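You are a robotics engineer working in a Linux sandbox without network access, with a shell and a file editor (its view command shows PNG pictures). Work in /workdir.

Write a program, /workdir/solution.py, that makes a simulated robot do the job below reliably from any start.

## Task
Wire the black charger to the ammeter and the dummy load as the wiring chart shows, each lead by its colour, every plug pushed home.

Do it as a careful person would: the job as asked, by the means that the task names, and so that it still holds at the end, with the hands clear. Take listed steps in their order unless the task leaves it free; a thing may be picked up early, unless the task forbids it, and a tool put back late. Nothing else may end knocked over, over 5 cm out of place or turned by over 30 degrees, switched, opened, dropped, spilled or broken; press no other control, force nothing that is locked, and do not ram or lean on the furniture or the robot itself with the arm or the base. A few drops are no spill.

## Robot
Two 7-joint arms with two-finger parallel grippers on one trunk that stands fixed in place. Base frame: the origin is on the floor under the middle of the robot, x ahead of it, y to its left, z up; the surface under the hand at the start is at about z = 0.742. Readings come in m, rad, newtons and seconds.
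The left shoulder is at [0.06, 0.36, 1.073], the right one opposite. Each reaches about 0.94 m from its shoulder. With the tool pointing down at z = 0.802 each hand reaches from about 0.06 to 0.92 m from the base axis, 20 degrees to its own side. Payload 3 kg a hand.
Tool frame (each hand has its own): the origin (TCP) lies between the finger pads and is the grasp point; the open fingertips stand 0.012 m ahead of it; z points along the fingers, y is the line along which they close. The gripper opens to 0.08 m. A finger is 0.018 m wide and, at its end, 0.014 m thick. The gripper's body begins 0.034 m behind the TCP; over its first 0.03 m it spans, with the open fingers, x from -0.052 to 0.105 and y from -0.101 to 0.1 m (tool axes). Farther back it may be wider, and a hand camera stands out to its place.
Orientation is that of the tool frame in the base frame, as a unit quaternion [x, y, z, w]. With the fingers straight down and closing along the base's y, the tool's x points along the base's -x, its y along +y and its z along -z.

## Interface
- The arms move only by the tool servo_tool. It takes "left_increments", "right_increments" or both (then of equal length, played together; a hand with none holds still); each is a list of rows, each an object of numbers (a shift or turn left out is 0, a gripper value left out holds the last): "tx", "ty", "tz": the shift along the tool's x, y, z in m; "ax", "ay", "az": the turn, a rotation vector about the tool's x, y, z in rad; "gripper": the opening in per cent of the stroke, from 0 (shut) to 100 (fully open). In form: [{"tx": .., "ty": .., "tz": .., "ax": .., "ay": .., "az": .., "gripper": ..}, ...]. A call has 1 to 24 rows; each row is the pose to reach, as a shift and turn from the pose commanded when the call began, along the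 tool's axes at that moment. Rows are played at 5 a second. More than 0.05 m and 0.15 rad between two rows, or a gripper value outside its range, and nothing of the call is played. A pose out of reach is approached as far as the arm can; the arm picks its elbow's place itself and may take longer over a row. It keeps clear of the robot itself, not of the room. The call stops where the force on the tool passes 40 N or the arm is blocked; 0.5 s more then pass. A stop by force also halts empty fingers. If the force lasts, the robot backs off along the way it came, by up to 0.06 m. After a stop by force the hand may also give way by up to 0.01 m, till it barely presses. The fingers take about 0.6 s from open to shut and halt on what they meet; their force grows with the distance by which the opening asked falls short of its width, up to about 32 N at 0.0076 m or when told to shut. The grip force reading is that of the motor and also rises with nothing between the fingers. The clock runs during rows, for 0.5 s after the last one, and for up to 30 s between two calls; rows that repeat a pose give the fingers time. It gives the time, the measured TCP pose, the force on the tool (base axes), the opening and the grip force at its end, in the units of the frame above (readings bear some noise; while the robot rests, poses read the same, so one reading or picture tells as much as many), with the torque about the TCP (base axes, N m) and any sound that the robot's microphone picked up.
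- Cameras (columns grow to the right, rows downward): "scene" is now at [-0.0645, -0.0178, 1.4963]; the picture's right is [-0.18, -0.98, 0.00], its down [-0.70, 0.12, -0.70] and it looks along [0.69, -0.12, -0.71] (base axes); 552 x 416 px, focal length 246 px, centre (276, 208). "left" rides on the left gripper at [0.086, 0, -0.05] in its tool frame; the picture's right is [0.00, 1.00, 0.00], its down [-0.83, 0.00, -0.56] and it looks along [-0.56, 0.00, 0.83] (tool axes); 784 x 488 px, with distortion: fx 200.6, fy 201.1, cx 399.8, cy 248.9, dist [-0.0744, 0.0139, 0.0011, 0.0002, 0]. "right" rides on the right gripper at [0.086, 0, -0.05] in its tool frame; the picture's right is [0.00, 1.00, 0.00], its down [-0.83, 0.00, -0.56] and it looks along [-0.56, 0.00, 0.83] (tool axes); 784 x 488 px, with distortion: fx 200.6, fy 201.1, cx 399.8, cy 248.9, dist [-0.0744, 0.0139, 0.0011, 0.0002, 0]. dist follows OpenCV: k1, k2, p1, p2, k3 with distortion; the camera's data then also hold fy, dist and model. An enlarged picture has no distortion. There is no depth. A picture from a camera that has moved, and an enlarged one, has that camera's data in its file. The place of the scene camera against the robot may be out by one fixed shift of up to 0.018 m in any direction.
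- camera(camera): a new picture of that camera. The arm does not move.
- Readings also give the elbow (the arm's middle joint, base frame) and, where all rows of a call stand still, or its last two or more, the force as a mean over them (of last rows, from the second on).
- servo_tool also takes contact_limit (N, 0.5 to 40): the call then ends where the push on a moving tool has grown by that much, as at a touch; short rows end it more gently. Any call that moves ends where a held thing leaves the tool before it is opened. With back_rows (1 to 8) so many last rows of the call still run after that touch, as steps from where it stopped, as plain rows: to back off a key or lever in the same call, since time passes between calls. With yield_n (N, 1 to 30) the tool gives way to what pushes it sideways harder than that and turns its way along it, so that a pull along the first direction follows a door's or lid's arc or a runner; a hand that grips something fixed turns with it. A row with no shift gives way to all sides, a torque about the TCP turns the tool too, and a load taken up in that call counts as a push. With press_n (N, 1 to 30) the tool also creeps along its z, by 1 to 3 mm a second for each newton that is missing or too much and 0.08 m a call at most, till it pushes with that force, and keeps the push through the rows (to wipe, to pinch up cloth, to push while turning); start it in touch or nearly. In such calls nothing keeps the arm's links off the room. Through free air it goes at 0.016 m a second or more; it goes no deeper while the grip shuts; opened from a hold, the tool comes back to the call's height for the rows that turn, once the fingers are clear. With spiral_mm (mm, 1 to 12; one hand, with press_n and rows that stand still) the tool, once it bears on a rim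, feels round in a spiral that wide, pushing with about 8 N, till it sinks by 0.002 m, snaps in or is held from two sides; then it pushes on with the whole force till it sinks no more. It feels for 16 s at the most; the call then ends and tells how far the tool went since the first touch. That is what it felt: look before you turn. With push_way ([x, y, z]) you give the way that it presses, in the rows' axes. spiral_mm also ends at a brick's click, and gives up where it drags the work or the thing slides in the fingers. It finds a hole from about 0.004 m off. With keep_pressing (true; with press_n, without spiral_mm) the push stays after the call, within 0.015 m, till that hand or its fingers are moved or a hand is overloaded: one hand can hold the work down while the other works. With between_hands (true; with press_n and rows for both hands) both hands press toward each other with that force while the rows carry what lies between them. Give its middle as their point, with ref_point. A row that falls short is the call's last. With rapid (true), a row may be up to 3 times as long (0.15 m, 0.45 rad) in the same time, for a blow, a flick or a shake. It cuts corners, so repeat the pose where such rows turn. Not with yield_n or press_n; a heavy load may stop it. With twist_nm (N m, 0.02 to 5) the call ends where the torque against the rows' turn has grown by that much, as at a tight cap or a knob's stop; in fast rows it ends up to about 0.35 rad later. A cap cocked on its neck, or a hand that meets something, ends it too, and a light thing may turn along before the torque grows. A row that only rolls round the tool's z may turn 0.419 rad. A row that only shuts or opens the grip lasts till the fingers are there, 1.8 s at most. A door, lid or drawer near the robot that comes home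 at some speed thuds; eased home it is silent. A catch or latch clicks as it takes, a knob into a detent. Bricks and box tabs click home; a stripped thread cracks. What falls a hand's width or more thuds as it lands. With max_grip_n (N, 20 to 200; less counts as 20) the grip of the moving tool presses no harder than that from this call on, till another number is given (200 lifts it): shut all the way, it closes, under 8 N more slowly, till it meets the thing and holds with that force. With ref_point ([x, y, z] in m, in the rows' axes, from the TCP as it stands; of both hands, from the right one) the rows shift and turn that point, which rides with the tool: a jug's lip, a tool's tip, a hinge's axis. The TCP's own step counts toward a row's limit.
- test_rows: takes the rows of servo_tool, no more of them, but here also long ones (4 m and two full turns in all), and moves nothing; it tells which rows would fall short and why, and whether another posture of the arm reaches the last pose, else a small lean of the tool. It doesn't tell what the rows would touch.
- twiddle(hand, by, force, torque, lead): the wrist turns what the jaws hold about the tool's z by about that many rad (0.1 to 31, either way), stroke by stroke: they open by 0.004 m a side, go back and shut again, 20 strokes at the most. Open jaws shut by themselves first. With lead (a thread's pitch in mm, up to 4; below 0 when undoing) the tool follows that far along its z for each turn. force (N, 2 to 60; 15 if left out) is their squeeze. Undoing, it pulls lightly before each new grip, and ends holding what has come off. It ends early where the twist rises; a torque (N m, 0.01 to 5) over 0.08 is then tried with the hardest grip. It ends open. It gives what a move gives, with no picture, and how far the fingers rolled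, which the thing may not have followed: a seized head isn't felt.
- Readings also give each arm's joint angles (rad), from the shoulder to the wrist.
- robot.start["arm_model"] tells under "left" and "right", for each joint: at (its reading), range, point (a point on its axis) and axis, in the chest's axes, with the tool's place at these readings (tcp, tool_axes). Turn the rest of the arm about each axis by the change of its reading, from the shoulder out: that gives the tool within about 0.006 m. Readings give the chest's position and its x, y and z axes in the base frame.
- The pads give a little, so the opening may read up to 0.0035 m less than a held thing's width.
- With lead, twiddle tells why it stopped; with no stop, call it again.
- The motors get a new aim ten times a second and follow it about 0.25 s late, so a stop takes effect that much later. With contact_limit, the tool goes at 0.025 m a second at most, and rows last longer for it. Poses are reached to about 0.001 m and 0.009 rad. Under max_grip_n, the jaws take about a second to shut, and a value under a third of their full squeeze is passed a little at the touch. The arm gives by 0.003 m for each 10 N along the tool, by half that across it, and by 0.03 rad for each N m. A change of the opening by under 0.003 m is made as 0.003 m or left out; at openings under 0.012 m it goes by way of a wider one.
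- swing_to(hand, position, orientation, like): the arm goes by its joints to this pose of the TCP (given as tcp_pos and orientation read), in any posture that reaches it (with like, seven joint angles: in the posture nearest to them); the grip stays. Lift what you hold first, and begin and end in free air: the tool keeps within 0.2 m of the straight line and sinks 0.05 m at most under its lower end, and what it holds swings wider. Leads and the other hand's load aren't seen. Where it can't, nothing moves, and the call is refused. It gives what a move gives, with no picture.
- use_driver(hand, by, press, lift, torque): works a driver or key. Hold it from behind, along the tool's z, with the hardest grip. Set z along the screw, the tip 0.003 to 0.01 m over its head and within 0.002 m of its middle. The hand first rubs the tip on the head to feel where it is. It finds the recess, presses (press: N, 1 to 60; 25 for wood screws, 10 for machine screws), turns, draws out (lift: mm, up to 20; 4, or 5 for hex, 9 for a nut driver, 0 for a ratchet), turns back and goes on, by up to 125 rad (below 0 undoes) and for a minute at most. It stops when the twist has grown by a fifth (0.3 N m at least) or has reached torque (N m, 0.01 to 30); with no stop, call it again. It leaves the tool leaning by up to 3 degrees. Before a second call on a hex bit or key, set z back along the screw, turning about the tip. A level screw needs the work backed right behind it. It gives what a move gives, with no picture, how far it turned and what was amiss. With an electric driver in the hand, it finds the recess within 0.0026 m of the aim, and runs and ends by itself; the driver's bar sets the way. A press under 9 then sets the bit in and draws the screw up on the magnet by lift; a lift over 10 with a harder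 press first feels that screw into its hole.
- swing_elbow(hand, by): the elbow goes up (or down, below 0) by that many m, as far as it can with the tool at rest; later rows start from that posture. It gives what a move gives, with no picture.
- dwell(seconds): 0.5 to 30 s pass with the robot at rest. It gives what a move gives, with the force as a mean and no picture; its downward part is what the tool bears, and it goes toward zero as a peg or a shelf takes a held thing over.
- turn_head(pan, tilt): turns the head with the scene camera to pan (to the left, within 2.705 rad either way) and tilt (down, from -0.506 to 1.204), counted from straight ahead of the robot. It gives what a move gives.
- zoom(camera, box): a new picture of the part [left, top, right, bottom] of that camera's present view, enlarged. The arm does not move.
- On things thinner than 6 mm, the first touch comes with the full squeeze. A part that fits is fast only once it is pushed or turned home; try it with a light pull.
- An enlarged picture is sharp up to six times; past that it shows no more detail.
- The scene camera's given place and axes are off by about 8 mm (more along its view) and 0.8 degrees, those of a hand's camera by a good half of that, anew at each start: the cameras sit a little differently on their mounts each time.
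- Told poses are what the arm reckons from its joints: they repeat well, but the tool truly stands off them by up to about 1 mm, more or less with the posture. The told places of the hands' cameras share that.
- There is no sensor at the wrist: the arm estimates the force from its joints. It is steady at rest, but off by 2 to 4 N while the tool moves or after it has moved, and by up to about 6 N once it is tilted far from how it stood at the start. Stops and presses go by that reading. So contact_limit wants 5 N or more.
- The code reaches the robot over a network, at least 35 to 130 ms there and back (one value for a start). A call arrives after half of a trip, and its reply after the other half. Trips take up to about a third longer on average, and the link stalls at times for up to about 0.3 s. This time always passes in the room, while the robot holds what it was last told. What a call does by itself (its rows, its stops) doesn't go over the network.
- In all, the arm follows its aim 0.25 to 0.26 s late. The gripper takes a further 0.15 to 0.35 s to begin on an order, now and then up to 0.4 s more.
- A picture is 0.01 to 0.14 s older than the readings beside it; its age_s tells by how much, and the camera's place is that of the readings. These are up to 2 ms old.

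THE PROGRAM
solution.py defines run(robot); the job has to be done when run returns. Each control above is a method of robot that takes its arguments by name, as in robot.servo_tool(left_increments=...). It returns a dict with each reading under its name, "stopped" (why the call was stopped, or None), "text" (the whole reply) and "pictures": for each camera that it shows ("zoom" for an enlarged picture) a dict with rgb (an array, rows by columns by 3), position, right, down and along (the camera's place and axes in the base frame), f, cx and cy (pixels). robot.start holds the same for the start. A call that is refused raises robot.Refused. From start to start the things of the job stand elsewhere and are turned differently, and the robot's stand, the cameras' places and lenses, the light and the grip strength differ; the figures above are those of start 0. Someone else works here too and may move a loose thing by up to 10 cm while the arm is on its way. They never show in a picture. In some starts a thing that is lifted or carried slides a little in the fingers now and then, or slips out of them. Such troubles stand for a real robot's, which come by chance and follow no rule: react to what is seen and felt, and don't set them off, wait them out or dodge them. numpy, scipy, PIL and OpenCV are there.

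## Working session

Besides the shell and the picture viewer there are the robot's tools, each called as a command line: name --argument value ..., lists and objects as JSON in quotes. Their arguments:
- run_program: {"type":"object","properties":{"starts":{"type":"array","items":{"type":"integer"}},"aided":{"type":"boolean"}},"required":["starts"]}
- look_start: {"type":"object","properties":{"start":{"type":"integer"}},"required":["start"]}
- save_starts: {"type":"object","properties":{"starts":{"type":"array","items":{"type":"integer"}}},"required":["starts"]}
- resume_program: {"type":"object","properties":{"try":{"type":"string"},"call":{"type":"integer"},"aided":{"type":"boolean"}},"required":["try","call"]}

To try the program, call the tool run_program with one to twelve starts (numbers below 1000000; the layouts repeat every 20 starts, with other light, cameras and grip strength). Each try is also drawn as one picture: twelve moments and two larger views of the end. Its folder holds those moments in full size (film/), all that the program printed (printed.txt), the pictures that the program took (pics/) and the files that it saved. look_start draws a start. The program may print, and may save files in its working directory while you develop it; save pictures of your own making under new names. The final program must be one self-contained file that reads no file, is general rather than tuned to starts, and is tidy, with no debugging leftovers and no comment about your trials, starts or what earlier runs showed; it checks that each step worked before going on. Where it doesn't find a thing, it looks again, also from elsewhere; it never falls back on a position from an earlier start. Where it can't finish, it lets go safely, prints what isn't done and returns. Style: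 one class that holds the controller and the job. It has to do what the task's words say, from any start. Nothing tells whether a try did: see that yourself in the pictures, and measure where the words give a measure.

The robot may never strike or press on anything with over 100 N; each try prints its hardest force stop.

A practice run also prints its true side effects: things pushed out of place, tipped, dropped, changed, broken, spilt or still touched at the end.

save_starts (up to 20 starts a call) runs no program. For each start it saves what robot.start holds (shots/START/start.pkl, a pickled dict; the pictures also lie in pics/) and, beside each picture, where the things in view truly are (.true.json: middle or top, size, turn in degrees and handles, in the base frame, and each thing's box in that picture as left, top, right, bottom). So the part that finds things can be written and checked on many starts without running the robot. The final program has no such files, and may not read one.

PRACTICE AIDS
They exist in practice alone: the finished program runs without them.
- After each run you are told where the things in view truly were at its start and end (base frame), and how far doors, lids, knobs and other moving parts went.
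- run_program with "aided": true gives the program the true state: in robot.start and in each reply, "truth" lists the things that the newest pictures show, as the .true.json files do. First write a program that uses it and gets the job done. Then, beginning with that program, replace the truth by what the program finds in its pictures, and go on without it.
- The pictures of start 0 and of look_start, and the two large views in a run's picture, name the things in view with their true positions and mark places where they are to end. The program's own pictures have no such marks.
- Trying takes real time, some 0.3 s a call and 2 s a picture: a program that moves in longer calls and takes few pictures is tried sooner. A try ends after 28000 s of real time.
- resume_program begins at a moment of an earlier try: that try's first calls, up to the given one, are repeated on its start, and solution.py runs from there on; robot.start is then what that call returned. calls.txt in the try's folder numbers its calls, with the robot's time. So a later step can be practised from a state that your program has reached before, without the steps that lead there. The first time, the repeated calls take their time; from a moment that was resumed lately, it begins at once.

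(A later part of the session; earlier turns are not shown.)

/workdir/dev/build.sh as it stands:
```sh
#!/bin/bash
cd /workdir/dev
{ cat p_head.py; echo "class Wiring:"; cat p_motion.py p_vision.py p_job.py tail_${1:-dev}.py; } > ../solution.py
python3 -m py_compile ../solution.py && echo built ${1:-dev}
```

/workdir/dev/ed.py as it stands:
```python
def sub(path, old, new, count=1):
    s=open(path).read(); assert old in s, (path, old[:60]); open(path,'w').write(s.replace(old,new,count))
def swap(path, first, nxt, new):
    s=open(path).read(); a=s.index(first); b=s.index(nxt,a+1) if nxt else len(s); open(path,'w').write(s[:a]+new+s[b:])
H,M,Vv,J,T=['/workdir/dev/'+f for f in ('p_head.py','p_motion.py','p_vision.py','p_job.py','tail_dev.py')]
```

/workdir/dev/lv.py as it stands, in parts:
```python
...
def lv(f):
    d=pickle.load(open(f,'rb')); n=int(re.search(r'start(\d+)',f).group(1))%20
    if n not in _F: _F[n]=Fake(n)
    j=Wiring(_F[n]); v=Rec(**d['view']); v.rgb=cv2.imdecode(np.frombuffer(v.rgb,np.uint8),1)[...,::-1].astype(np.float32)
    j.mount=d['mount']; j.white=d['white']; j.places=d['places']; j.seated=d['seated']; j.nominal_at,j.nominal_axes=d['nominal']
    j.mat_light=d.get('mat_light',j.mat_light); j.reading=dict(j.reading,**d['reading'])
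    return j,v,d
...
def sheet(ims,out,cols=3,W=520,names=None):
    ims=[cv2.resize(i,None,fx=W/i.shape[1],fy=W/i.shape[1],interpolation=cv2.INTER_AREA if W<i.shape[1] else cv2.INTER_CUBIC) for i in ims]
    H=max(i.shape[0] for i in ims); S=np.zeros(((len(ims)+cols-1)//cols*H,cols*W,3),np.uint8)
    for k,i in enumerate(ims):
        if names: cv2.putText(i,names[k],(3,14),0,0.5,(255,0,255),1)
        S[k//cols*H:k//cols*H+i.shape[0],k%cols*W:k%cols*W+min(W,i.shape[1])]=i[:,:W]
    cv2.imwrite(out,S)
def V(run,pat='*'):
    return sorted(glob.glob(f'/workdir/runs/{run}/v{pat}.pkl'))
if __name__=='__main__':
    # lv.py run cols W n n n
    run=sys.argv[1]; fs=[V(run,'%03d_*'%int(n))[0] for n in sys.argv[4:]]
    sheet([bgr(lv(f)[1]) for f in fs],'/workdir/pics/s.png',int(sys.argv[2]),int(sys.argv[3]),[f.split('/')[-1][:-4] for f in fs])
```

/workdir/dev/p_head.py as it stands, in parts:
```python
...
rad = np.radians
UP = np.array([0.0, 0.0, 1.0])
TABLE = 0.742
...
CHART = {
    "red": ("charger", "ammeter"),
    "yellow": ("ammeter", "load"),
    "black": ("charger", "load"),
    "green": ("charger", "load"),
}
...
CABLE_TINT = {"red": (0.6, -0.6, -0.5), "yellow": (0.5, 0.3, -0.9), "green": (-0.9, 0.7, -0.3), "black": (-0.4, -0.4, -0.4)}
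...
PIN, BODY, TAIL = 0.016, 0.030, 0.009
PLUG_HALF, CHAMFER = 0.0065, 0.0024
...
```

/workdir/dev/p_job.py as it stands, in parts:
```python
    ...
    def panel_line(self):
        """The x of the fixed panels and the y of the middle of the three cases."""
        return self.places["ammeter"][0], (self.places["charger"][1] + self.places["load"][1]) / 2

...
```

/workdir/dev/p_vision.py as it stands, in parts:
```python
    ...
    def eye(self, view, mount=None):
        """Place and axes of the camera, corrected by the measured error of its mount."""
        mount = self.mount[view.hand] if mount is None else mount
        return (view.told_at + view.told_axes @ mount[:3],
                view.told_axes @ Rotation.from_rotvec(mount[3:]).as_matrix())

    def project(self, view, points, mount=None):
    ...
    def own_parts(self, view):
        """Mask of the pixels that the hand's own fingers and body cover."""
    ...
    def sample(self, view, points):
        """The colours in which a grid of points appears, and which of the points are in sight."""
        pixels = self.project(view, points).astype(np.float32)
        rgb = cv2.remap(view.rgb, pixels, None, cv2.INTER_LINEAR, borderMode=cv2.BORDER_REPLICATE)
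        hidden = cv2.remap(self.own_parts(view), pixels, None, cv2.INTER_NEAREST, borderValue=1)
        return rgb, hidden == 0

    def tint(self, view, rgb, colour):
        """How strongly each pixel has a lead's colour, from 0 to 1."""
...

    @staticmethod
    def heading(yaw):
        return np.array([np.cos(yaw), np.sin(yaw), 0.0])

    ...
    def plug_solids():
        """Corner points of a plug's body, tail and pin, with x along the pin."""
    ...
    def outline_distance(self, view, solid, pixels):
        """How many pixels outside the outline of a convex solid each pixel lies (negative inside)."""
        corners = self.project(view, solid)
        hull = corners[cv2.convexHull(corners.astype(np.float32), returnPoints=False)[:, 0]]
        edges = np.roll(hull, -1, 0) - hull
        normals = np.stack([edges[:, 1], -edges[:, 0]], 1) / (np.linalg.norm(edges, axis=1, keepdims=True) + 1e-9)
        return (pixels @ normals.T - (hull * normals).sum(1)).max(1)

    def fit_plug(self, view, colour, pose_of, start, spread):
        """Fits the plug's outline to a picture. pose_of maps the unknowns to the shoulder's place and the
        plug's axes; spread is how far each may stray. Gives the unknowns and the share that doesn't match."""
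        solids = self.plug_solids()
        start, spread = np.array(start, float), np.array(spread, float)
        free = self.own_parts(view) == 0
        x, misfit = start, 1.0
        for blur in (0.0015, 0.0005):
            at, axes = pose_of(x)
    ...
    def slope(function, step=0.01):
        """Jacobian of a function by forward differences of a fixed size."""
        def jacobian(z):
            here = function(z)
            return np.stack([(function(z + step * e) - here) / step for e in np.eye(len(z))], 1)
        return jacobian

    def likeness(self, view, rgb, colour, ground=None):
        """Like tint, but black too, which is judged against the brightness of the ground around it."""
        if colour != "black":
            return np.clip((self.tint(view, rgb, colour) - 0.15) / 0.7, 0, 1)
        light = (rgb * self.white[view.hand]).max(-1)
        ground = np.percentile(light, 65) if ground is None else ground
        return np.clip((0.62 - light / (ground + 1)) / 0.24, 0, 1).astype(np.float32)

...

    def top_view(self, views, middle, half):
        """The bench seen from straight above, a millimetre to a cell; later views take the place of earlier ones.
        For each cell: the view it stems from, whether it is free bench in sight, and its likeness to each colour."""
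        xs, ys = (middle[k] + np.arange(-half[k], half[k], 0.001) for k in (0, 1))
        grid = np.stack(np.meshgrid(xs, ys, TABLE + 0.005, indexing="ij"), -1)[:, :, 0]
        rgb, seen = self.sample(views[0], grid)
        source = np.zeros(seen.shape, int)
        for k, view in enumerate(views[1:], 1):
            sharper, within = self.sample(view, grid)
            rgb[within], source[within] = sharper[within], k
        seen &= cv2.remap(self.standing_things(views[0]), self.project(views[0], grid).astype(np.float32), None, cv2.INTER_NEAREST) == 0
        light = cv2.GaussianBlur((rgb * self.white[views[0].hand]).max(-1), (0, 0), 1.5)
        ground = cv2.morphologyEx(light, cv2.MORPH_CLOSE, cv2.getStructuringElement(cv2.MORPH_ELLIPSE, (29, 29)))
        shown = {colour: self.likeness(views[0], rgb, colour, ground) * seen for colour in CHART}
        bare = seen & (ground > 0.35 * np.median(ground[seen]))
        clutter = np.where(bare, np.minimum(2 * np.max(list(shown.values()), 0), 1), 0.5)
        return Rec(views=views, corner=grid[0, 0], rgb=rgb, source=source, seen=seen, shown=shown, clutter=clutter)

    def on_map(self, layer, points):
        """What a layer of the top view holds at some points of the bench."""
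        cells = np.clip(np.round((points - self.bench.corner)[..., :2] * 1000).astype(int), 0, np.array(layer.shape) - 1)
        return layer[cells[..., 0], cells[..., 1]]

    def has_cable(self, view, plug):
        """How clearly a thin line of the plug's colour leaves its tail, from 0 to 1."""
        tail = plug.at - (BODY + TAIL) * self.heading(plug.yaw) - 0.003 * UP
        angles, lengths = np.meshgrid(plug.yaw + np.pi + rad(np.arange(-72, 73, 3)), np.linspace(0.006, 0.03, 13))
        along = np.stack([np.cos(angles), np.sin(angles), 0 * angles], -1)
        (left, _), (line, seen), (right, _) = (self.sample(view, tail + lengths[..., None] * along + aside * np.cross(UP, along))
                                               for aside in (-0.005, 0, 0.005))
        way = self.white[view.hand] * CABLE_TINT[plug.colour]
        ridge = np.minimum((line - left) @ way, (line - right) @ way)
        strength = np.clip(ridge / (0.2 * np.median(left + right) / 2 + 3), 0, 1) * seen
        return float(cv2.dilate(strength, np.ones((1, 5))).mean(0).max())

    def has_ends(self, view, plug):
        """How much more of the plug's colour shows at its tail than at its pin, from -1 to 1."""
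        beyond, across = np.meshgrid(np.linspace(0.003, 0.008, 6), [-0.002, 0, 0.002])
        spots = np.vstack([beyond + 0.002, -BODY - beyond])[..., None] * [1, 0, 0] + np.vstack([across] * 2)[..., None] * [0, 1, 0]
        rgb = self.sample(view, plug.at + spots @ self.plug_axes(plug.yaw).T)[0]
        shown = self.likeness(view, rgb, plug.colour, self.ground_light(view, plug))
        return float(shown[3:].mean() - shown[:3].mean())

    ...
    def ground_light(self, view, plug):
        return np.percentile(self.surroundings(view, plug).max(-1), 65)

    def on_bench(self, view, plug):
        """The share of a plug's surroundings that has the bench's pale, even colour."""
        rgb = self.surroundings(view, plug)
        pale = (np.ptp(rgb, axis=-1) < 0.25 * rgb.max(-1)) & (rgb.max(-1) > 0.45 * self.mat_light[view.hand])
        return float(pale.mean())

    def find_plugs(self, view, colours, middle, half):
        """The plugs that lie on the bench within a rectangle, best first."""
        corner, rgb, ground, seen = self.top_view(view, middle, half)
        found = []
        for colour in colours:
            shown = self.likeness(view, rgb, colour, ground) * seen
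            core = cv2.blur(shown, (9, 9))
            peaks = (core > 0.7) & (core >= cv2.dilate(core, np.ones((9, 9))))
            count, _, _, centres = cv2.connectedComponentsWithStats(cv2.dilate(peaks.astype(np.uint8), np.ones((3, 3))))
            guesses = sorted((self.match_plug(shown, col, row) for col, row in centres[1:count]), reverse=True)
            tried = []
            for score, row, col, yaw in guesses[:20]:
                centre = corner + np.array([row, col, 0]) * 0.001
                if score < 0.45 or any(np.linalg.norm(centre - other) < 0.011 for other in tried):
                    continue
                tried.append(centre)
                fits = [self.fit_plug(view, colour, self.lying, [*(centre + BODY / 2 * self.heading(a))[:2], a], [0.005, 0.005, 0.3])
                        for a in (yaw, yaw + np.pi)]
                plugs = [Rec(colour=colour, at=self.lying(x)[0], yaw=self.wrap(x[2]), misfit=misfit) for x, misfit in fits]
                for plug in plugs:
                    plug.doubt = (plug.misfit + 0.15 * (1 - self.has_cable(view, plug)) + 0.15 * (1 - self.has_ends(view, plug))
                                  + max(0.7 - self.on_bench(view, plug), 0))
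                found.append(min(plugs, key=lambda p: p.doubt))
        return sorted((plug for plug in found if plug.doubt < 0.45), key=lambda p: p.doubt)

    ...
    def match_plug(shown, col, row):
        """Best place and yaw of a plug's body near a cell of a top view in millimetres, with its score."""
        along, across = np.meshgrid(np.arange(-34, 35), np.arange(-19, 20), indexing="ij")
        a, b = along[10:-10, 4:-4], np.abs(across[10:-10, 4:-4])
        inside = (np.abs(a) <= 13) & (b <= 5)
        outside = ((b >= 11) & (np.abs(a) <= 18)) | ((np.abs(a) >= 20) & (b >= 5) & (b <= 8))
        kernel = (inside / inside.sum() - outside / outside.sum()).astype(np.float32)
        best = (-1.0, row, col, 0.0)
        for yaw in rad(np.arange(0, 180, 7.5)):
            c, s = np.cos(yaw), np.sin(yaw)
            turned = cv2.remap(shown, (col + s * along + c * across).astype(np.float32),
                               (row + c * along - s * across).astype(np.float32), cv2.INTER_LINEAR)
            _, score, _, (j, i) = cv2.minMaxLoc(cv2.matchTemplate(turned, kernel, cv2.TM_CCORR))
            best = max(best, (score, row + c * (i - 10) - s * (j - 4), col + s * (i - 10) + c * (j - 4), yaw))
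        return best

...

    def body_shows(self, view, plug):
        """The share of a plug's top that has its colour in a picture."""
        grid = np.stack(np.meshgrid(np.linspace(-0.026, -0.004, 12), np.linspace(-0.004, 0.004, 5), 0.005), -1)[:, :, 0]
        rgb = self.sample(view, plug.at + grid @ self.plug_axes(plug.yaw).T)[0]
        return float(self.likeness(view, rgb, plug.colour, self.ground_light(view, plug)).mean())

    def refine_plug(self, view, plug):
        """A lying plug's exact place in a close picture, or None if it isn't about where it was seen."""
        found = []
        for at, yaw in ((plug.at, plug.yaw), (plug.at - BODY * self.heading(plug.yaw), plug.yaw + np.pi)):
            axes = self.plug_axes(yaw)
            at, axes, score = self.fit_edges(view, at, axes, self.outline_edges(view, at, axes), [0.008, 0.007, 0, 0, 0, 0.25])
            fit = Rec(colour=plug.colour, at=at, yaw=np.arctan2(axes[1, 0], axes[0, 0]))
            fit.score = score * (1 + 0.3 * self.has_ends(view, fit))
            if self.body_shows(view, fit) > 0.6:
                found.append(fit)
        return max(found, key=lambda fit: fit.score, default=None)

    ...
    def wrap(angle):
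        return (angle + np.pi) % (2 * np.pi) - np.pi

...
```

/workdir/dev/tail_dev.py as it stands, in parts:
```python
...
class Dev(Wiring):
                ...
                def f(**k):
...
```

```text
truly, at the start (base frame, m): red test lead middle [0.535, -0.299, 0.744]; red banana plug middle [0.485, -0.157, 0.748], turned -76.0 degrees; red banana plug middle [0.531, -0.149, 0.748], turned -79.0 degrees; black test lead middle [0.663, -0.174, 0.744]; black banana plug middle [0.612, -0.032, 0.748], turned -78.0 degrees; black banana plug middle [0.657, -0.023, 0.748], turned -79.0 degrees; yellow test lead middle [0.566, 0.122, 0.744]; yellow banana plug middle [0.507, -0.019, 0.748], turned -96.0 degrees; yellow banana plug middle [0.553, -0.023, 0.748], turned -97.0 degrees; green test lead middle [0.464, 0.199, 0.744]; green banana plug middle [0.467, 0.049, 0.748], turned -80.0 degrees; green banana plug middle [0.512, 0.057, 0.748], turned -87.0 degrees; brown return box left front ear middle [0.507, -0.4, 0.741], turned to -0.0 degrees (shut 90.0, open 0.0); brown return box left side middle [0.576, -0.399, 0.741], turned to -0.0 degrees (shut 90.0, open 0.0); brown return box left back ear middle [0.643, -0.4, 0.741], turned to 0.0 degrees (shut 90.0, open 0.0); brown return box left lid wing middle [0.709, -0.41, 0.741], turned to 0.0 degrees (shut 90.0, open 0.0)
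truly, at the end (base frame, m): red test lead middle [0.535, -0.299, 0.744]; red banana plug middle [0.485, -0.157, 0.748], turned -76.0 degrees; red banana plug middle [0.531, -0.149, 0.748], turned -79.0 degrees; black test lead middle [0.663, -0.174, 0.744]; black banana plug middle [0.612, -0.032, 0.748], turned -78.0 degrees; black banana plug middle [0.657, -0.023, 0.748], turned -79.0 degrees; yellow test lead middle [0.566, 0.122, 0.744]; yellow banana plug middle [0.507, -0.019, 0.748], turned -96.0 degrees; yellow banana plug middle [0.553, -0.023, 0.748], turned -97.0 degrees; green test lead middle [0.464, 0.199, 0.744]; green banana plug middle [0.467, 0.049, 0.748], turned -80.0 degrees; green banana plug middle [0.512, 0.057, 0.748], turned -87.0 degrees; brown return box inner wall middle [0.463, -0.5, 0.741], turned to -0.0 degrees (shut 90.0, open 0.0); brown return box wall top middle [0.485, -0.5, 0.741], turned to -0.0 degrees (shut 90.0, open 0.0); brown return box front wall middle [0.508, -0.5, 0.741], turned to -0.0 degrees (shut 90.0, open 0.0); brown return box right front ear middle [0.507, -0.6, 0.741], turned to -0.0 degrees (shut 90.0, open 0.0)
truly, parts that move: brown return box left front ear turns from 90 (shut) to 0 (open) degrees: -0 at the start, -0 to -0 on the way, -0 at the end; brown return box left side turns from 90 (shut) to 0 (open) degrees: -0 at the start, -0 to -0 on the way, -0 at the end; brown return box left back ear turns from 90 (shut) to 0 (open) degrees: 0 at the start, 0 to 0 on the way, 0 at the end; brown return box left lid wing turns from 90 (shut) to 0 (open) degrees: 0 at the start, 0 to 0 on the way, 0 at the end; brown return box inner wall turns from 90 (shut) to 0 (open) degrees: -0 at the start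, -0 to -0 on the way, -0 at the end; brown return box wall top turns from 90 (shut) to 0 (open) degrees: -0 at the start, -0 to -0 on the way, -0 at the end; brown return box front wall turns from 90 (shut) to 0 (open) degrees: -0 at the start, -0 to -0 on the way, -0 at the end; brown return box right front ear turns from 90 (shut) to 0 (open) degrees: -0 at the start, -0 to -0 on the way, -0 at the end







































































































































































































































































































































































































































































































































































































































































































































































































































































































































































































































































































































































































































































































































































































































































































































































































































































































































































































































































































































































































































































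
























































































































































































































































































































































































































































































































end

start 9: the program ran to its end; ended at 46 s after 30 calls; force stops 0; side effects: none; picture: runs/011_start9/film.png
truly, at the start (base frame, m): red test lead middle [0.435, -0.178, 0.743]; red banana plug middle [0.448, -0.028, 0.748], turned -113.0 degrees; red banana plug middle [0.493, -0.039, 0.748], turned -106.0 degrees; black test lead middle [0.577, -0.104, 0.744]; black banana plug middle [0.633, 0.036, 0.748], turned -120.0 degrees; black banana plug middle [0.673, 0.013, 0.748], turned -121.0 degrees; yellow test lead middle [0.604, 0.339, 0.744]; yellow banana plug middle [0.613, 0.189, 0.748], turned -77.0 degrees; yellow banana plug middle [0.658, 0.199, 0.748], turned -78.0 degrees; green test lead middle [0.53, 0.235, 0.744]; green banana plug middle [0.519, 0.085, 0.748], turned -85.0 degrees; green banana plug middle [0.564, 0.089, 0.748], turned -86.0 degrees; nut spinner middle [0.6, 0.512, 0.757], turned 0.0 degrees; tested charger middle [0.824, 0.329, 0.786], turned -81.0 degrees; brown return box left side middle [0.576, -0.299, 0.741], turned to 0.0 degrees (shut 90.0, open 0.0); brown return box left back ear middle [0.643, -0.3, 0.741], turned to 0.0 degrees (shut 90.0, open 0.0)
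truly, at the end (base frame, m): red test lead middle [0.435, -0.178, 0.743]; red banana plug middle [0.448, -0.028, 0.748], turned -113.0 degrees; red banana plug middle [0.493, -0.039, 0.748], turned -106.0 degrees; black test lead middle [0.577, -0.104, 0.744]; black banana plug middle [0.633, 0.036, 0.748], turned -120.0 degrees; black banana plug middle [0.673, 0.013, 0.748], turned -121.0 degrees; yellow test lead middle [0.604, 0.339, 0.744]; yellow banana plug middle [0.613, 0.189, 0.748], turned -77.0 degrees; yellow banana plug middle [0.658, 0.199, 0.748], turned -78.0 degrees; green test lead middle [0.53, 0.235, 0.744]; green banana plug middle [0.519, 0.085, 0.748], turned -85.0 degrees; green banana plug middle [0.564, 0.089, 0.748], turned -86.0 degrees; brown return box right front ear middle [0.507, -0.5, 0.741], turned to -0.0 degrees (shut 90.0, open 0.0); brown return box inner wall middle [0.463, -0.4, 0.741], turned to 0.0 degrees (shut 90.0, open 0.0); brown return box wall top middle [0.485, -0.4, 0.741], turned to -0.0 degrees (shut 90.0, open 0.0); brown return box front wall middle [0.508, -0.4, 0.741], turned to -0.0 degrees (shut 90.0, open 0.0)
truly, parts that move: brown return box left side turns from 90 (shut) to 0 (open) degrees: 0 at the start, 0 to 0 on the way, 0 at the end; brown return box left back ear turns from 90 (shut) to 0 (open) degrees: 0 at the start, 0 to 0 on the way, 0 at the end; brown return box left front ear turns from 90 (shut) to 0 (open) degrees: -0 at the start, -0 to -0 on the way, -0 at the end; brown return box right front ear turns from 90 (shut) to 0 (open) degrees: -0 at the start, -0 to -0 on the way, -0 at the end; brown return box inner wall turns from 90 (shut) to 0 (open) degrees: 0 at the start,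 0 to 0 on the way, 0 at the end; brown return box wall top turns from 90 (shut) to 0 (open) degrees: -0 at the start, -0 to -0 on the way, -0 at the end; brown return box front wall turns from 90 (shut) to 0 (open) degrees: -0 at the start, -0 to -0 on the way, -0 at the end











































































































































































































































































































































































































































































































































































































































































































































































































































































































































































































































































































































































































































































































































































































































































































































































































































































































































































































































































































































































































































































































































































































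




















































































































































































































































































































































































end

start 10: the program ran to its end; ended at 45 s after 30 calls; force stops 0; side effects: none; picture: runs/011_start10/film.png
truly, at the start (base frame, m): red test lead middle [0.371, -0.153, 0.742]; red banana plug middle [0.421, -0.012, 0.748], turned -125.0 degrees; red banana plug middle [0.462, -0.034, 0.748], turned 168.0 degrees; black test lead middle [0.602, -0.242, 0.744]; black banana plug middle [0.514, -0.12, 0.748], turned -68.0 degrees; black banana plug middle [0.554, -0.099, 0.748], turned -67.0 degrees; yellow test lead middle [0.572, 0.315, 0.744]; yellow banana plug middle [0.516, 0.175, 0.748], turned -102.0 degrees; yellow banana plug middle [0.561, 0.165, 0.748], turned -103.0 degrees; green test lead middle [0.458, 0.24, 0.744]; green banana plug middle [0.419, 0.095, 0.748], turned -96.0 degrees; green banana plug middle [0.465, 0.09, 0.748], turned -97.0 degrees; nut spinner middle [0.55, 0.462, 0.757], turned 0.0 degrees; tested charger middle [0.798, 0.258, 0.786], turned -76.0 degrees; brown return box left back ear middle [0.593, -0.35, 0.741], turned to 0.0 degrees (shut 90.0, open 0.0); brown return box left lid wing middle [0.659, -0.36, 0.741], turned to 0.0 degrees (shut 90.0, open 0.0)
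truly, at the end (base frame, m): red test lead middle [0.371, -0.153, 0.742]; red banana plug middle [0.421, -0.012, 0.748], turned -125.0 degrees; red banana plug middle [0.462, -0.034, 0.748], turned 168.0 degrees; black test lead middle [0.602, -0.242, 0.744]; black banana plug middle [0.514, -0.12, 0.748], turned -68.0 degrees; black banana plug middle [0.554, -0.099, 0.748], turned -67.0 degrees; yellow test lead middle [0.572, 0.315, 0.744]; yellow banana plug middle [0.516, 0.175, 0.748], turned -102.0 degrees; yellow banana plug middle [0.561, 0.165, 0.748], turned -103.0 degrees; green test lead middle [0.458, 0.24, 0.744]; green banana plug middle [0.419, 0.095, 0.748], turned -96.0 degrees; green banana plug middle [0.465, 0.09, 0.748], turned -97.0 degrees; brown return box inner wall middle [0.413, -0.45, 0.741], turned to 0.0 degrees (shut 90.0, open 0.0); brown return box wall top middle [0.435, -0.45, 0.741], turned to -0.0 degrees (shut 90.0, open 0.0); brown return box right front ear middle [0.457, -0.55, 0.741], turned to -0.0 degrees (shut 90.0, open 0.0); brown return box front wall middle [0.458, -0.45, 0.741], turned to -0.0 degrees (shut 90.0, open 0.0)
truly, parts that move: brown return box left back ear turns from 90 (shut) to 0 (open) degrees: 0 at the start, 0 to 0 on the way, 0 at the end; brown return box left lid wing turns from 90 (shut) to 0 (open) degrees: 0 at the start, 0 to 0 on the way, 0 at the end; brown return box left side turns from 90 (shut) to 0 (open) degrees: 0 at the start, 0 to 0 on the way, 0 at the end; brown return box inner wall turns from 90 (shut) to 0 (open) degrees: 0 at the start, 0 to 0 on the way, 0 at the end; brown return box wall top turns from 90 (shut) to 0 (open) degrees: -0 at the start, -0 to -0 on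 the way, -0 at the end; brown return box right front ear turns from 90 (shut) to 0 (open) degrees: -0 at the start, -0 to -0 on the way, -0 at the end; brown return box front wall turns from 90 (shut) to 0 (open) degrees: -0 at the start, -0 to -0 on the way, -0 at the end













































































































































































































































































































































































































































































































































































































































































































































































































































































































































































































































































































































































































































































































































































































































































































































































































































































































































































































































































































































































































































































































































































































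


















































































































































































































































































































































































end

start 11: the program ran to its end; ended at 45 s after 30 calls; force stops 0; side effects: none; picture: runs/011_start11/film.png
truly, at the start (base frame, m): red test lead middle [0.4, -0.3, 0.744]; red banana plug middle [0.431, -0.153, 0.748], turned -121.0 degrees; red banana plug middle [0.474, -0.169, 0.748], turned -117.0 degrees; black test lead middle [0.59, -0.388, 0.744]; black banana plug middle [0.57, -0.239, 0.748], turned -89.0 degrees; black banana plug middle [0.616, -0.239, 0.748], turned -83.0 degrees; yellow test lead middle [0.555, 0.056, 0.744]; yellow banana plug middle [0.501, -0.085, 0.748], turned -102.0 degrees; yellow banana plug middle [0.546, -0.095, 0.748], turned -103.0 degrees; green test lead middle [0.467, 0.194, 0.744]; green banana plug middle [0.411, 0.055, 0.748], turned -101.0 degrees; green banana plug middle [0.456, 0.045, 0.748], turned -102.0 degrees; tested charger middle [0.797, 0.072, 0.786], turned -105.0 degrees; nut spinner middle [0.558, 0.356, 0.756], turned -33.0 degrees; brown return box left front ear middle [0.457, -0.5, 0.741], turned to -0.0 degrees (shut 90.0, open 0.0); brown return box left side middle [0.526, -0.499, 0.741], turned to -0.0 degrees (shut 90.0, open 0.0)
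truly, at the end (base frame, m): red test lead middle [0.4, -0.3, 0.744]; red banana plug middle [0.431, -0.153, 0.748], turned -121.0 degrees; red banana plug middle [0.474, -0.169, 0.748], turned -117.0 degrees; black test lead middle [0.59, -0.388, 0.744]; black banana plug middle [0.57, -0.239, 0.748], turned -89.0 degrees; black banana plug middle [0.616, -0.239, 0.748], turned -83.0 degrees; yellow test lead middle [0.555, 0.056, 0.744]; yellow banana plug middle [0.501, -0.085, 0.748], turned -102.0 degrees; yellow banana plug middle [0.546, -0.095, 0.748], turned -103.0 degrees; green test lead middle [0.467, 0.194, 0.744]; green banana plug middle [0.411, 0.055, 0.748], turned -101.0 degrees; green banana plug middle [0.456, 0.045, 0.748], turned -102.0 degrees; brown return box inner wall middle [0.413, -0.6, 0.741], turned to -0.0 degrees (shut 90.0, open 0.0); brown return box left front ear middle [0.457, -0.5, 0.741], turned to -0.0 degrees (shut 90.0, open 0.0); brown return box wall top middle [0.435, -0.6, 0.741], turned to -0.0 degrees (shut 90.0, open 0.0); brown return box front wall middle [0.458, -0.6, 0.741], turned to -0.0 degrees (shut 90.0, open 0.0)
truly, parts that move: brown return box left front ear turns from 90 (shut) to 0 (open) degrees: -0 at the start, -0 to -0 on the way, -0 at the end; brown return box left side turns from 90 (shut) to 0 (open) degrees: -0 at the start, -0 to -0 on the way, -0 at the end; brown return box left back ear turns from 90 (shut) to 0 (open) degrees: 0 at the start, 0 to 0 on the way, 0 at the end; brown return box inner wall turns from 90 (shut) to 0 (open) degrees: -0 at the start, -0 to -0 on the way, -0 at the end; brown return box wall top turns from 90 (shut) to 0 (open) degrees: -0 at the start, -0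 to -0 on the way, -0 at the end; brown return box front wall turns from 90 (shut) to 0 (open) degrees: -0 at the start, -0 to -0 on the way, -0 at the end




































































































































































































































































































































































































































































































































































































































































































































































































































































































































































































































































































































































































































































































































































































































































































































































































































































































































































































































































































































































































































































































































































































































































































































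



























































































































































































































































end
```

```bash
cd /workdir/dev; for n in 0 2 3 4 5 6 7 9 10 11; do echo $n $(grep -a 'rms\|charger \[\|Error\|Setback' ../runs/011_start$n/printed.txt | cut -c1-120) $(grep -ao "calibrated {'charger': array([^)]*)" ../runs/011_start$n/printed.txt | cut -c30-); done; cat > mos.py <<'E'
from lv import *
def bench(run,k=0):
    fs=V(run,'*_ov.pkl'.replace('.pkl','')); f=fs[k]; n=int(re.search(r'/v(\d+)',f).group(1))
    j,v,d=lv(f); hs=[lv(V(run,'%03d_*'%m)[0])[1] for m in (n-2,n-1)]; x,y=j.panel_line()
    j.bench=j.top_view([v,*hs],(x-0.1,y),(0.26,0.5)); return j,d
def im_of(j): return np.clip(j.bench.rgb[::-1,::-1,::-1]*1.2,0,255).astype(np.uint8).copy()
def px(j,p): c=(np.asarray(p)-j.bench.corner)*1000; h,w=j.bench.seen.shape; return int(w-1-c[1]),int(h-1-c[0])
if __name__=='__main__':
    sheet([im_of(bench(r)[0])[70:500] for r in sys.argv[3:]],'/workdir/pics/s.png',int(sys.argv[1]),int(sys.argv[2]),sys.argv[3:])
E
python3 mos.py 3 660 011_start{0,2,3,4,5,6,7,9,10,11}
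```

```text
0 [ 44.3] n 58 rms mm [0.1885 0.1412] max 0.5753903628766752 [ 46.7] charger [0.7659 0.0891 0.7837 0.2045] [0.7665, 0.0888, 0.7837, 0.2047])
2 [ 40.9] n 52 rms mm [0.3202 0.3421] max 0.9342345044347633 [ 43.2] charger [ 0.6489 0.2032 0.7841 -0.0025] [ 0.6495, 0.2033, 0.7841, -0.004 ])
3 [ 41.9] n 56 rms mm [0.4783 0.4484] max 2.1602088495455685 [ 44.2] charger [0.6686 0.137 0.7843 0.1651] [0.669 , 0.1372, 0.7843, 0.1635])
4 [ 42.6] n 58 rms mm [0.2819 0.3238] max 1.8246273055959805 [ 44.9] charger [0.5723 0.0779 0.7841 0.2375] [0.5724, 0.0781, 0.7841, 0.2368])
5 [ 43.6] n 53 rms mm [0.4759 0.1731] max 0.9443226010549216 [ 46.1] charger [0.6151 0.1469 0.784 0.0316] [0.6155, 0.1463, 0.784 , 0.0321])
6 [ 41.8] n 51 rms mm [0.266 0.2709] max 0.9686984402083805 [ 44.3] charger [0.5783 0.2405 0.7831 0.0064] [0.5776, 0.2394, 0.7831, 0.0034])
7 [ 42.4] n 56 rms mm [0.708 0.2536] max 2.5511337277983546 [ 44.8] charger [0.7303 0.1926 0.7822 0.0631] [0.7314, 0.1929, 0.7822, 0.0639])
9 [ 43.0] n 58 rms mm [0.343 0.2332] max 1.5375385395367318 [ 45.4] charger [0.6985 0.3083 0.7843 0.1605] [0.698 , 0.3081, 0.7843, 0.1584])
10 [ 42.0] n 59 rms mm [0.2022 0.2159] max 0.5025319763434972 [ 44.3] charger [0.6727 0.2286 0.7838 0.2347] [0.6731, 0.2281, 0.7838, 0.2334])
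11 [ 42.7] n 44 rms mm [0.156 0.1338] max 0.3914469694583364 [ 44.9] charger [ 0.6736 0.1049 0.7839 -0.2692] [ 0.674 , 0.1051, 0.7839, -0.2748])
```

View /workdir/pics/s.png

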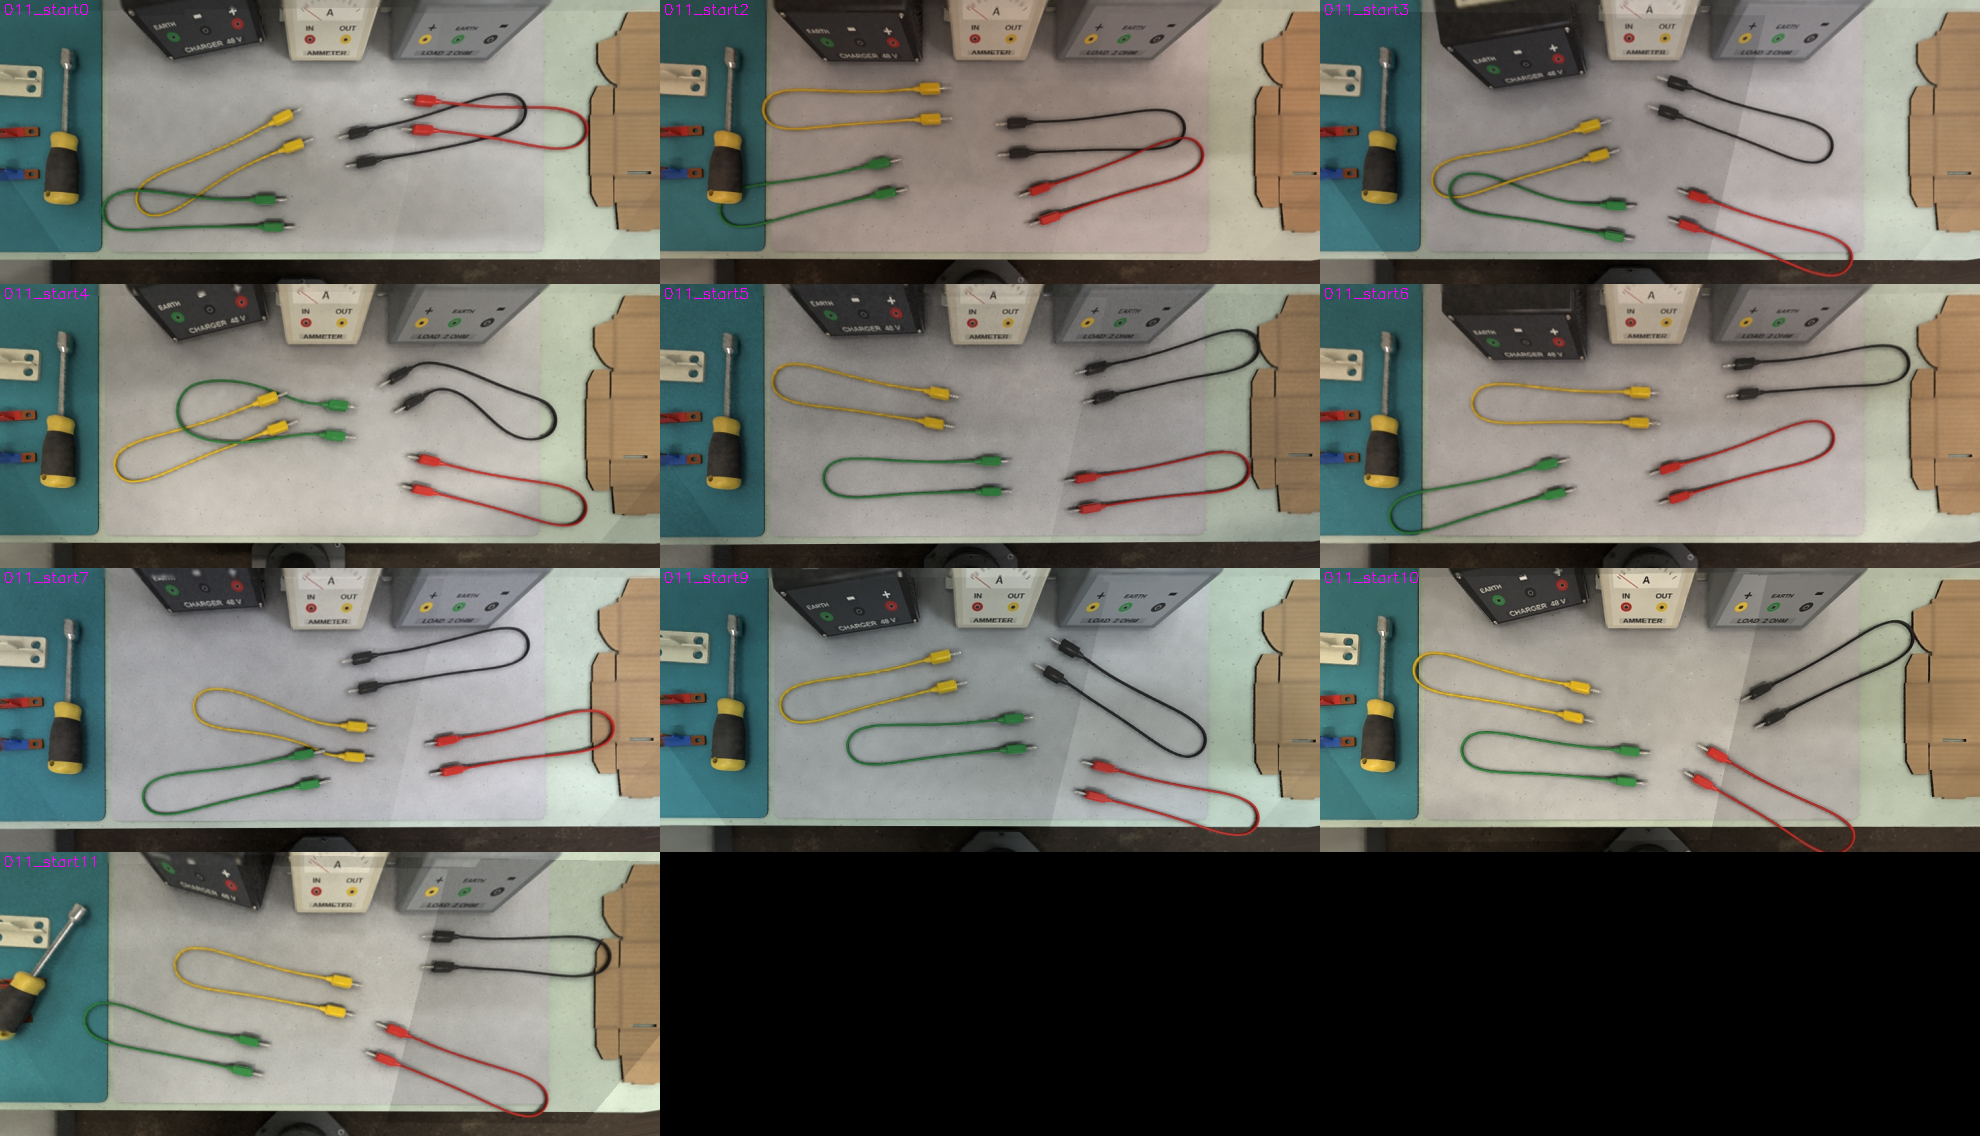

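```bash
cd /workdir/dev; python3 - <<'E'
from ed import *
swap(Vv,'    def fit_plug','    @staticmethod\n    def slope','''    def fit_plug(self, view, colour, at, yaw):
        """Fits the outline of a lying plug to a picture, leaving out what other leads hide. The plug that it
        gives has a doubt: the share of it that doesn't match."""
        solids = self.plug_solids()
        start, spread = np.array([*at[:2], yaw]), np.array([0.005, 0.005, 0.3])
        free = self.own_parts(view) == 0
        plug = Rec(colour=colour, at=np.array([*at[:2], TABLE + PLUG_HALF]), yaw=yaw, doubt=1.0, sure=False)
        ground = self.ground_light(view, plug)
        scale = view.focal[0] / max((at - self.eye(view)[0]) @ self.eye(view)[1][:, 2], 0.02)
        z = np.zeros(3)

        def outside(z, solid, pixels):
            x = start + z * spread
            return self.outline_distance(view, [x[0], x[1], TABLE + PLUG_HALF] + solid @ self.plug_axes(x[2]).T, pixels)

        for blur in (0.0015, 0.0005):
            corners = self.project(view, plug.at + np.vstack(solids) @ self.plug_axes(plug.yaw).T)
            low = np.maximum(corners.min(0) - 0.01 * scale, 0).astype(int)
            high = np.minimum(corners.max(0) + 0.01 * scale, np.array(free.shape[::-1]) - 1).astype(int)
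            if (high - low).min() < 6:
                return plug
            soft = max(blur * scale, 0.6)
            layers = self.own_and_other(view, view.rgb[low[1]:high[1], low[0]:high[0]], colour, ground)
            pixels = np.stack(np.meshgrid(np.arange(low[0], high[0]), np.arange(low[1], high[1])), -1).reshape(-1, 2)
            body, tail, pin, cable = (outside(z, solid, pixels) / scale for solid in (*solids, solids[1] * [1, 1.5, 1.5] - [TAIL + 0.002, 0, 0]))
            near = np.minimum(body, tail)
            keep = (near < 0.0015 + 3 * blur) & ((np.minimum(pin, cable) > 0) | (near < 0)) & free[pixels[:, 1], pixels[:, 0]]
            if (near[keep] < 0).sum() < max(0.4 * (near < 0).sum(), 12):
                return plug
            pixels = pixels[keep]
            shown, other = (cv2.GaussianBlur(layer, (0, 0), max(soft - 0.5, 0.3)).reshape(-1)[keep] for layer in layers)
            weight = np.clip(1 - 2 * other, 0, 1)

            def cover(z):
                return 0.5 - 0.5 * np.tanh(np.minimum(outside(z, solids[0], pixels), outside(z, solids[1], pixels)) / soft * 0.8)

            def residual(z):
                return np.append((cover(z) - shown) * weight * 30 / np.sqrt(len(shown)), 0.3 * z)

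            z = least_squares(residual, z + 1e-3, jac=self.slope(residual), max_nfev=12).x
            plug.at[:2], plug.yaw = start[:2] + z[:2] * spread[:2], self.wrap(start[2] + z[2] * spread[2])
        covered = cover(z)
        plug.doubt = float((np.abs(covered - shown) @ weight + 0.3 * covered @ (1 - weight)) / (covered.sum() + 1e-6))
        return plug

''')
swap(Vv,'    @staticmethod\n    def plug_axes','    def top_view','''    def own_and_other(self, view, rgb, colour, ground):
        """How far pixels have one lead's colour, and how far they have that of another lead instead."""
        shown = {c: self.likeness(view, rgb, c, ground) for c in CHART}
        own = shown.pop(colour)
        return own, np.maximum(np.max(list(shown.values()), 0) - own, 0)

    @staticmethod
    def plug_axes(yaw, pitch=0.0):
        return Rotation.from_euler("ZY", [yaw, -pitch]).as_matrix()

    def along(self, plug, back):
        """The point of a plug's axis that lies so far behind its shoulder."""
        return plug.at - np.multiply.outer(back, self.heading(plug.yaw))

''')
sub(Vv,'''    def likeness(self, view, rgb, colour, ground=None):''','''    def likeness(self, view, rgb, colour, ground):''')
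sub(Vv,'''        ground = np.percentile(light, 65) if ground is None else ground
        return np.clip((0.62 - light / (ground + 1)) / 0.24, 0, 1).astype(np.float32)''','''        coloured = np.max([self.tint(view, rgb, c) for c in CHART if c != "black"], 0)
        return (np.clip((0.62 - light / (ground + 1)) / 0.24, 0, 1) * np.clip(2 - 4 * coloured, 0, 1)).astype(np.float32)''')
swap(Vv,'    def has_cable','    def has_ends','''    def follow_cable(self, view, colour, start, yaw):
        """The direction, near a yaw, in which a thin line of a colour leaves a point, and how clear it is (0 to 1)."""
        angles, lengths = np.meshgrid(yaw + rad(np.arange(-72, 73, 3)), np.linspace(0.006, 0.03, 13))
        along = np.stack([np.cos(angles), np.sin(angles), 0 * angles], -1)
        (left, _), (line, seen), (right, _) = (self.sample(view, start + lengths[..., None] * along + aside * np.cross(UP, along))
                                               for aside in (-0.005, 0, 0.005))
        way = self.white[view.hand] * CABLE_TINT[colour]
        ridge = np.minimum((line - left) @ way, (line - right) @ way)
        strength = np.clip(ridge / (0.2 * np.median(left + right) / 2 + 3), 0, 1) * seen
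        loose = cv2.dilate(strength, np.ones((1, 5))).mean(0)
        return angles[0, np.argmax(loose + strength.mean(0))], float(loose.max())

    def has_cable(self, view, plug):
        return self.follow_cable(view, plug.colour, self.along(plug, BODY + TAIL) - 0.003 * UP, plug.yaw + np.pi)[1]

    def trace_cable(self, plug):
        """Points of a plug's cable, every 2 cm from its tail on, as far as it shows clearly."""
        points, yaw = [self.along(plug, BODY + TAIL) - 0.003 * UP], plug.yaw + np.pi
        for _ in range(6):
            yaw, clear = self.follow_cable(self.best_view(points[-1]), plug.colour, points[-1], yaw)
            if clear < 0.5:
                break
            points.append(points[-1] + 0.02 * self.heading(yaw))
        return points[1:]

    def best_view(self, point):
        return self.bench.views[self.on_map(self.bench.source, point)]

''')
swap(Vv,'    def find_plugs','    @staticmethod\n    def match_plug','''    def find_plugs(self, colour):
        """Whatever looks like a plug of a colour in the top view, the least doubtful first."""
        own = self.bench.shown[colour]
        other = np.max([layer for c, layer in self.bench.shown.items() if c != colour], 0)
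        shown = np.maximum(own, other * np.clip(2.5 * cv2.blur(own, (13, 13)), 0, 0.8))
        core = cv2.blur(shown, (9, 9))
        peaks = (core > 0.65) & (core >= cv2.dilate(core, np.ones((9, 9))))
        count, _, _, centres = cv2.connectedComponentsWithStats(cv2.dilate(peaks.astype(np.uint8), np.ones((3, 3))))
        found, tried = [], []
        for score, row, col, yaw in sorted((self.match_plug(shown, col, row) for col, row in centres[1:count]), reverse=True):
            centre = self.bench.corner + np.array([row, col, 0]) * 0.001
            if score < 0.35 or len(tried) == 8 or any(np.linalg.norm(centre - point) < 0.011 for point in tried):
                continue
            tried.append(centre)
            view = self.best_view(centre)
            plugs = [self.fit_plug(view, colour, centre + BODY / 2 * self.heading(a), a) for a in (yaw, yaw + np.pi)]
            for plug in plugs:
                plug.doubt += (0.15 * (1 - self.has_cable(view, plug)) + 0.15 * (1 - self.has_ends(view, plug))
                               + max(0.6 - self.on_bench(view, plug), 0))
            found.append(min(plugs, key=lambda p: p.doubt))
        return sorted(found, key=lambda p: p.doubt)

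''')
sub(Vv,'''np.arange(-34, 35), np.arange(-19, 20), indexing="ij")
        a, b = along[10:-10, 4:-4], np.abs(across[10:-10, 4:-4])''','''np.arange(-34, 35), np.arange(-23, 24), indexing="ij")
        a, b = along[10:-10, 8:-8], np.abs(across[10:-10, 8:-8])''')
sub(Vv,"row + c * (i - 10) - s * (j - 4), col + s * (i - 10) + c * (j - 4), yaw","row + c * (i - 10) - s * (j - 8), col + s * (i - 10) + c * (j - 8), yaw")
swap(Vv,'    def body_shows','    def refine_plug','''    def body_shows(self, view, plug):
        """The share of a plug's top that has its colour in a picture; what other leads hide counts half."""
        grid = np.stack(np.meshgrid(np.linspace(-0.026, -0.004, 12), np.linspace(-0.004, 0.004, 5), 0.005), -1)[:, :, 0]
        rgb = self.sample(view, plug.at + grid @ self.plug_axes(plug.yaw).T)[0]
        own, other = self.own_and_other(view, rgb, plug.colour, self.ground_light(view, plug))
        return float((own + other / 2).mean())

''')
E
./build.sh; cat > t_find.py <<'E'
from mos import *
def err(j,d,p):
    T=[t for t in d['truth'] if t['name']==p.colour+' banana plug']; c=p.at-0.0115*j.heading(p.yaw)
    return min([np.linalg.norm((c-t['centre'])[:2])*1000 for t in T]+[999])
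def old(f):
    j,v,d=lv(f); x,y=j.panel_line(); j.bench=j.top_view([v],(x-0.1,y),(0.26,0.5)); return j,d
if __name__=='__main__':
  for a in sys.argv[1:]:
    r,_,k=a.partition(':'); t=time.time()
    j,d=old(V(r,'%03d_*'%int(k))[0]) if r<'011' else bench(r,int(k or 0)); s=a+' '
    for c in CHART:
        w=sum((dv,c) not in j.seated for dv in CHART[c]); F=j.find_plugs(c)
        s+=' %s%d:'%(c[0],w)+','.join('%.2f(%d)'%(p.doubt,err(j,d,p)) for p in F[:w+1])
    print(s,'%.1fs'%(time.time()-t))
E
python3 t_find.py 011_start{0,2,3,4,5,6,7,9,10,11}; ls ../runs/010_start8 | grep _ov.pkl | tr '\n' ' '
```

```text
built dev
011_start0  r2:0.05(2),0.06(1),0.61(115) y2:0.07(0),0.08(0),0.66(247) b2:0.18(1),0.22(1),0.65(239) g2:0.04(1),0.05(0),0.59(100) 3.8s
011_start2  r2:0.10(0),0.21(1),0.56(209) y2:0.05(1),0.07(1),0.85(252) b2:0.09(0),0.17(1),0.56(168) g2:0.06(2),0.07(1) 3.4s
011_start3  r2:0.12(1),0.14(1),0.53(172) y2:0.06(1),0.08(1),0.61(155) b2:0.09(1),0.12(1),0.47(317) g2:0.05(1),0.06(1),0.60(251) 3.8s
011_start4  r2:0.07(1),0.07(1),0.71(251) y2:0.06(1),0.07(1),0.58(41) b2:0.11(1),0.40(2),0.59(213) g2:0.11(0),0.12(1),0.50(115) 3.2s
011_start5  r2:0.07(0),0.07(0),0.85(257) y2:0.05(2),0.05(2),1.05(327) b2:0.12(1),0.17(1),0.71(262) g2:0.08(1),0.09(1) 2.8s
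011_start6  r2:0.04(1),0.05(1),0.92(507) y2:0.07(0),0.08(0),1.03(408) b2:0.10(0),0.28(0),0.63(244) g2:0.06(1),0.07(1) 2.7s
011_start7  r2:0.06(2),0.06(2),0.81(232) y2:0.08(1),0.11(0),0.46(72) b2:0.08(1),0.11(2),0.53(177) g2:0.06(0),0.07(1) 3.5s
011_start9  r2:0.06(1),0.06(1),0.36(209) y2:0.06(2),0.07(1),1.05(348) b2:0.15(0),0.24(0),0.49(368) g2:0.07(2),0.08(2) 3.2s
011_start10  r2:0.20(0),0.22(0),0.77(239) y2:0.05(1),0.06(1),0.81(251) b2:0.24(1),0.38(1),0.60(226) g2:0.07(1),0.08(1) 3.3s
011_start11  r2:0.21(1),0.21(1),0.55(242) y2:0.08(1),0.09(1),0.99(513) b2:0.11(1),0.15(1),0.60(278) g2:0.05(1),0.07(1) 2.6s
v013_ov.pkl v017_ov.pkl v021_ov.pkl v025_ov.pkl v028_ov.pkl v031_ov.pkl v034_ov.pkl v036_ov.pkl v040_ov.pkl v042_ov.pkl v045_ov.pkl v049_ov.pkl v051_ov.pkl v053_ov.pkl v056_ov.pkl v058_ov.pkl v060_ov.pkl v063_ov.pkl v067_ov.pkl v071_ov.pkl v072_ov.pkl v073_ov.pkl v074_ov.pkl v075_ov.pkl v076_ov.pkl 
```

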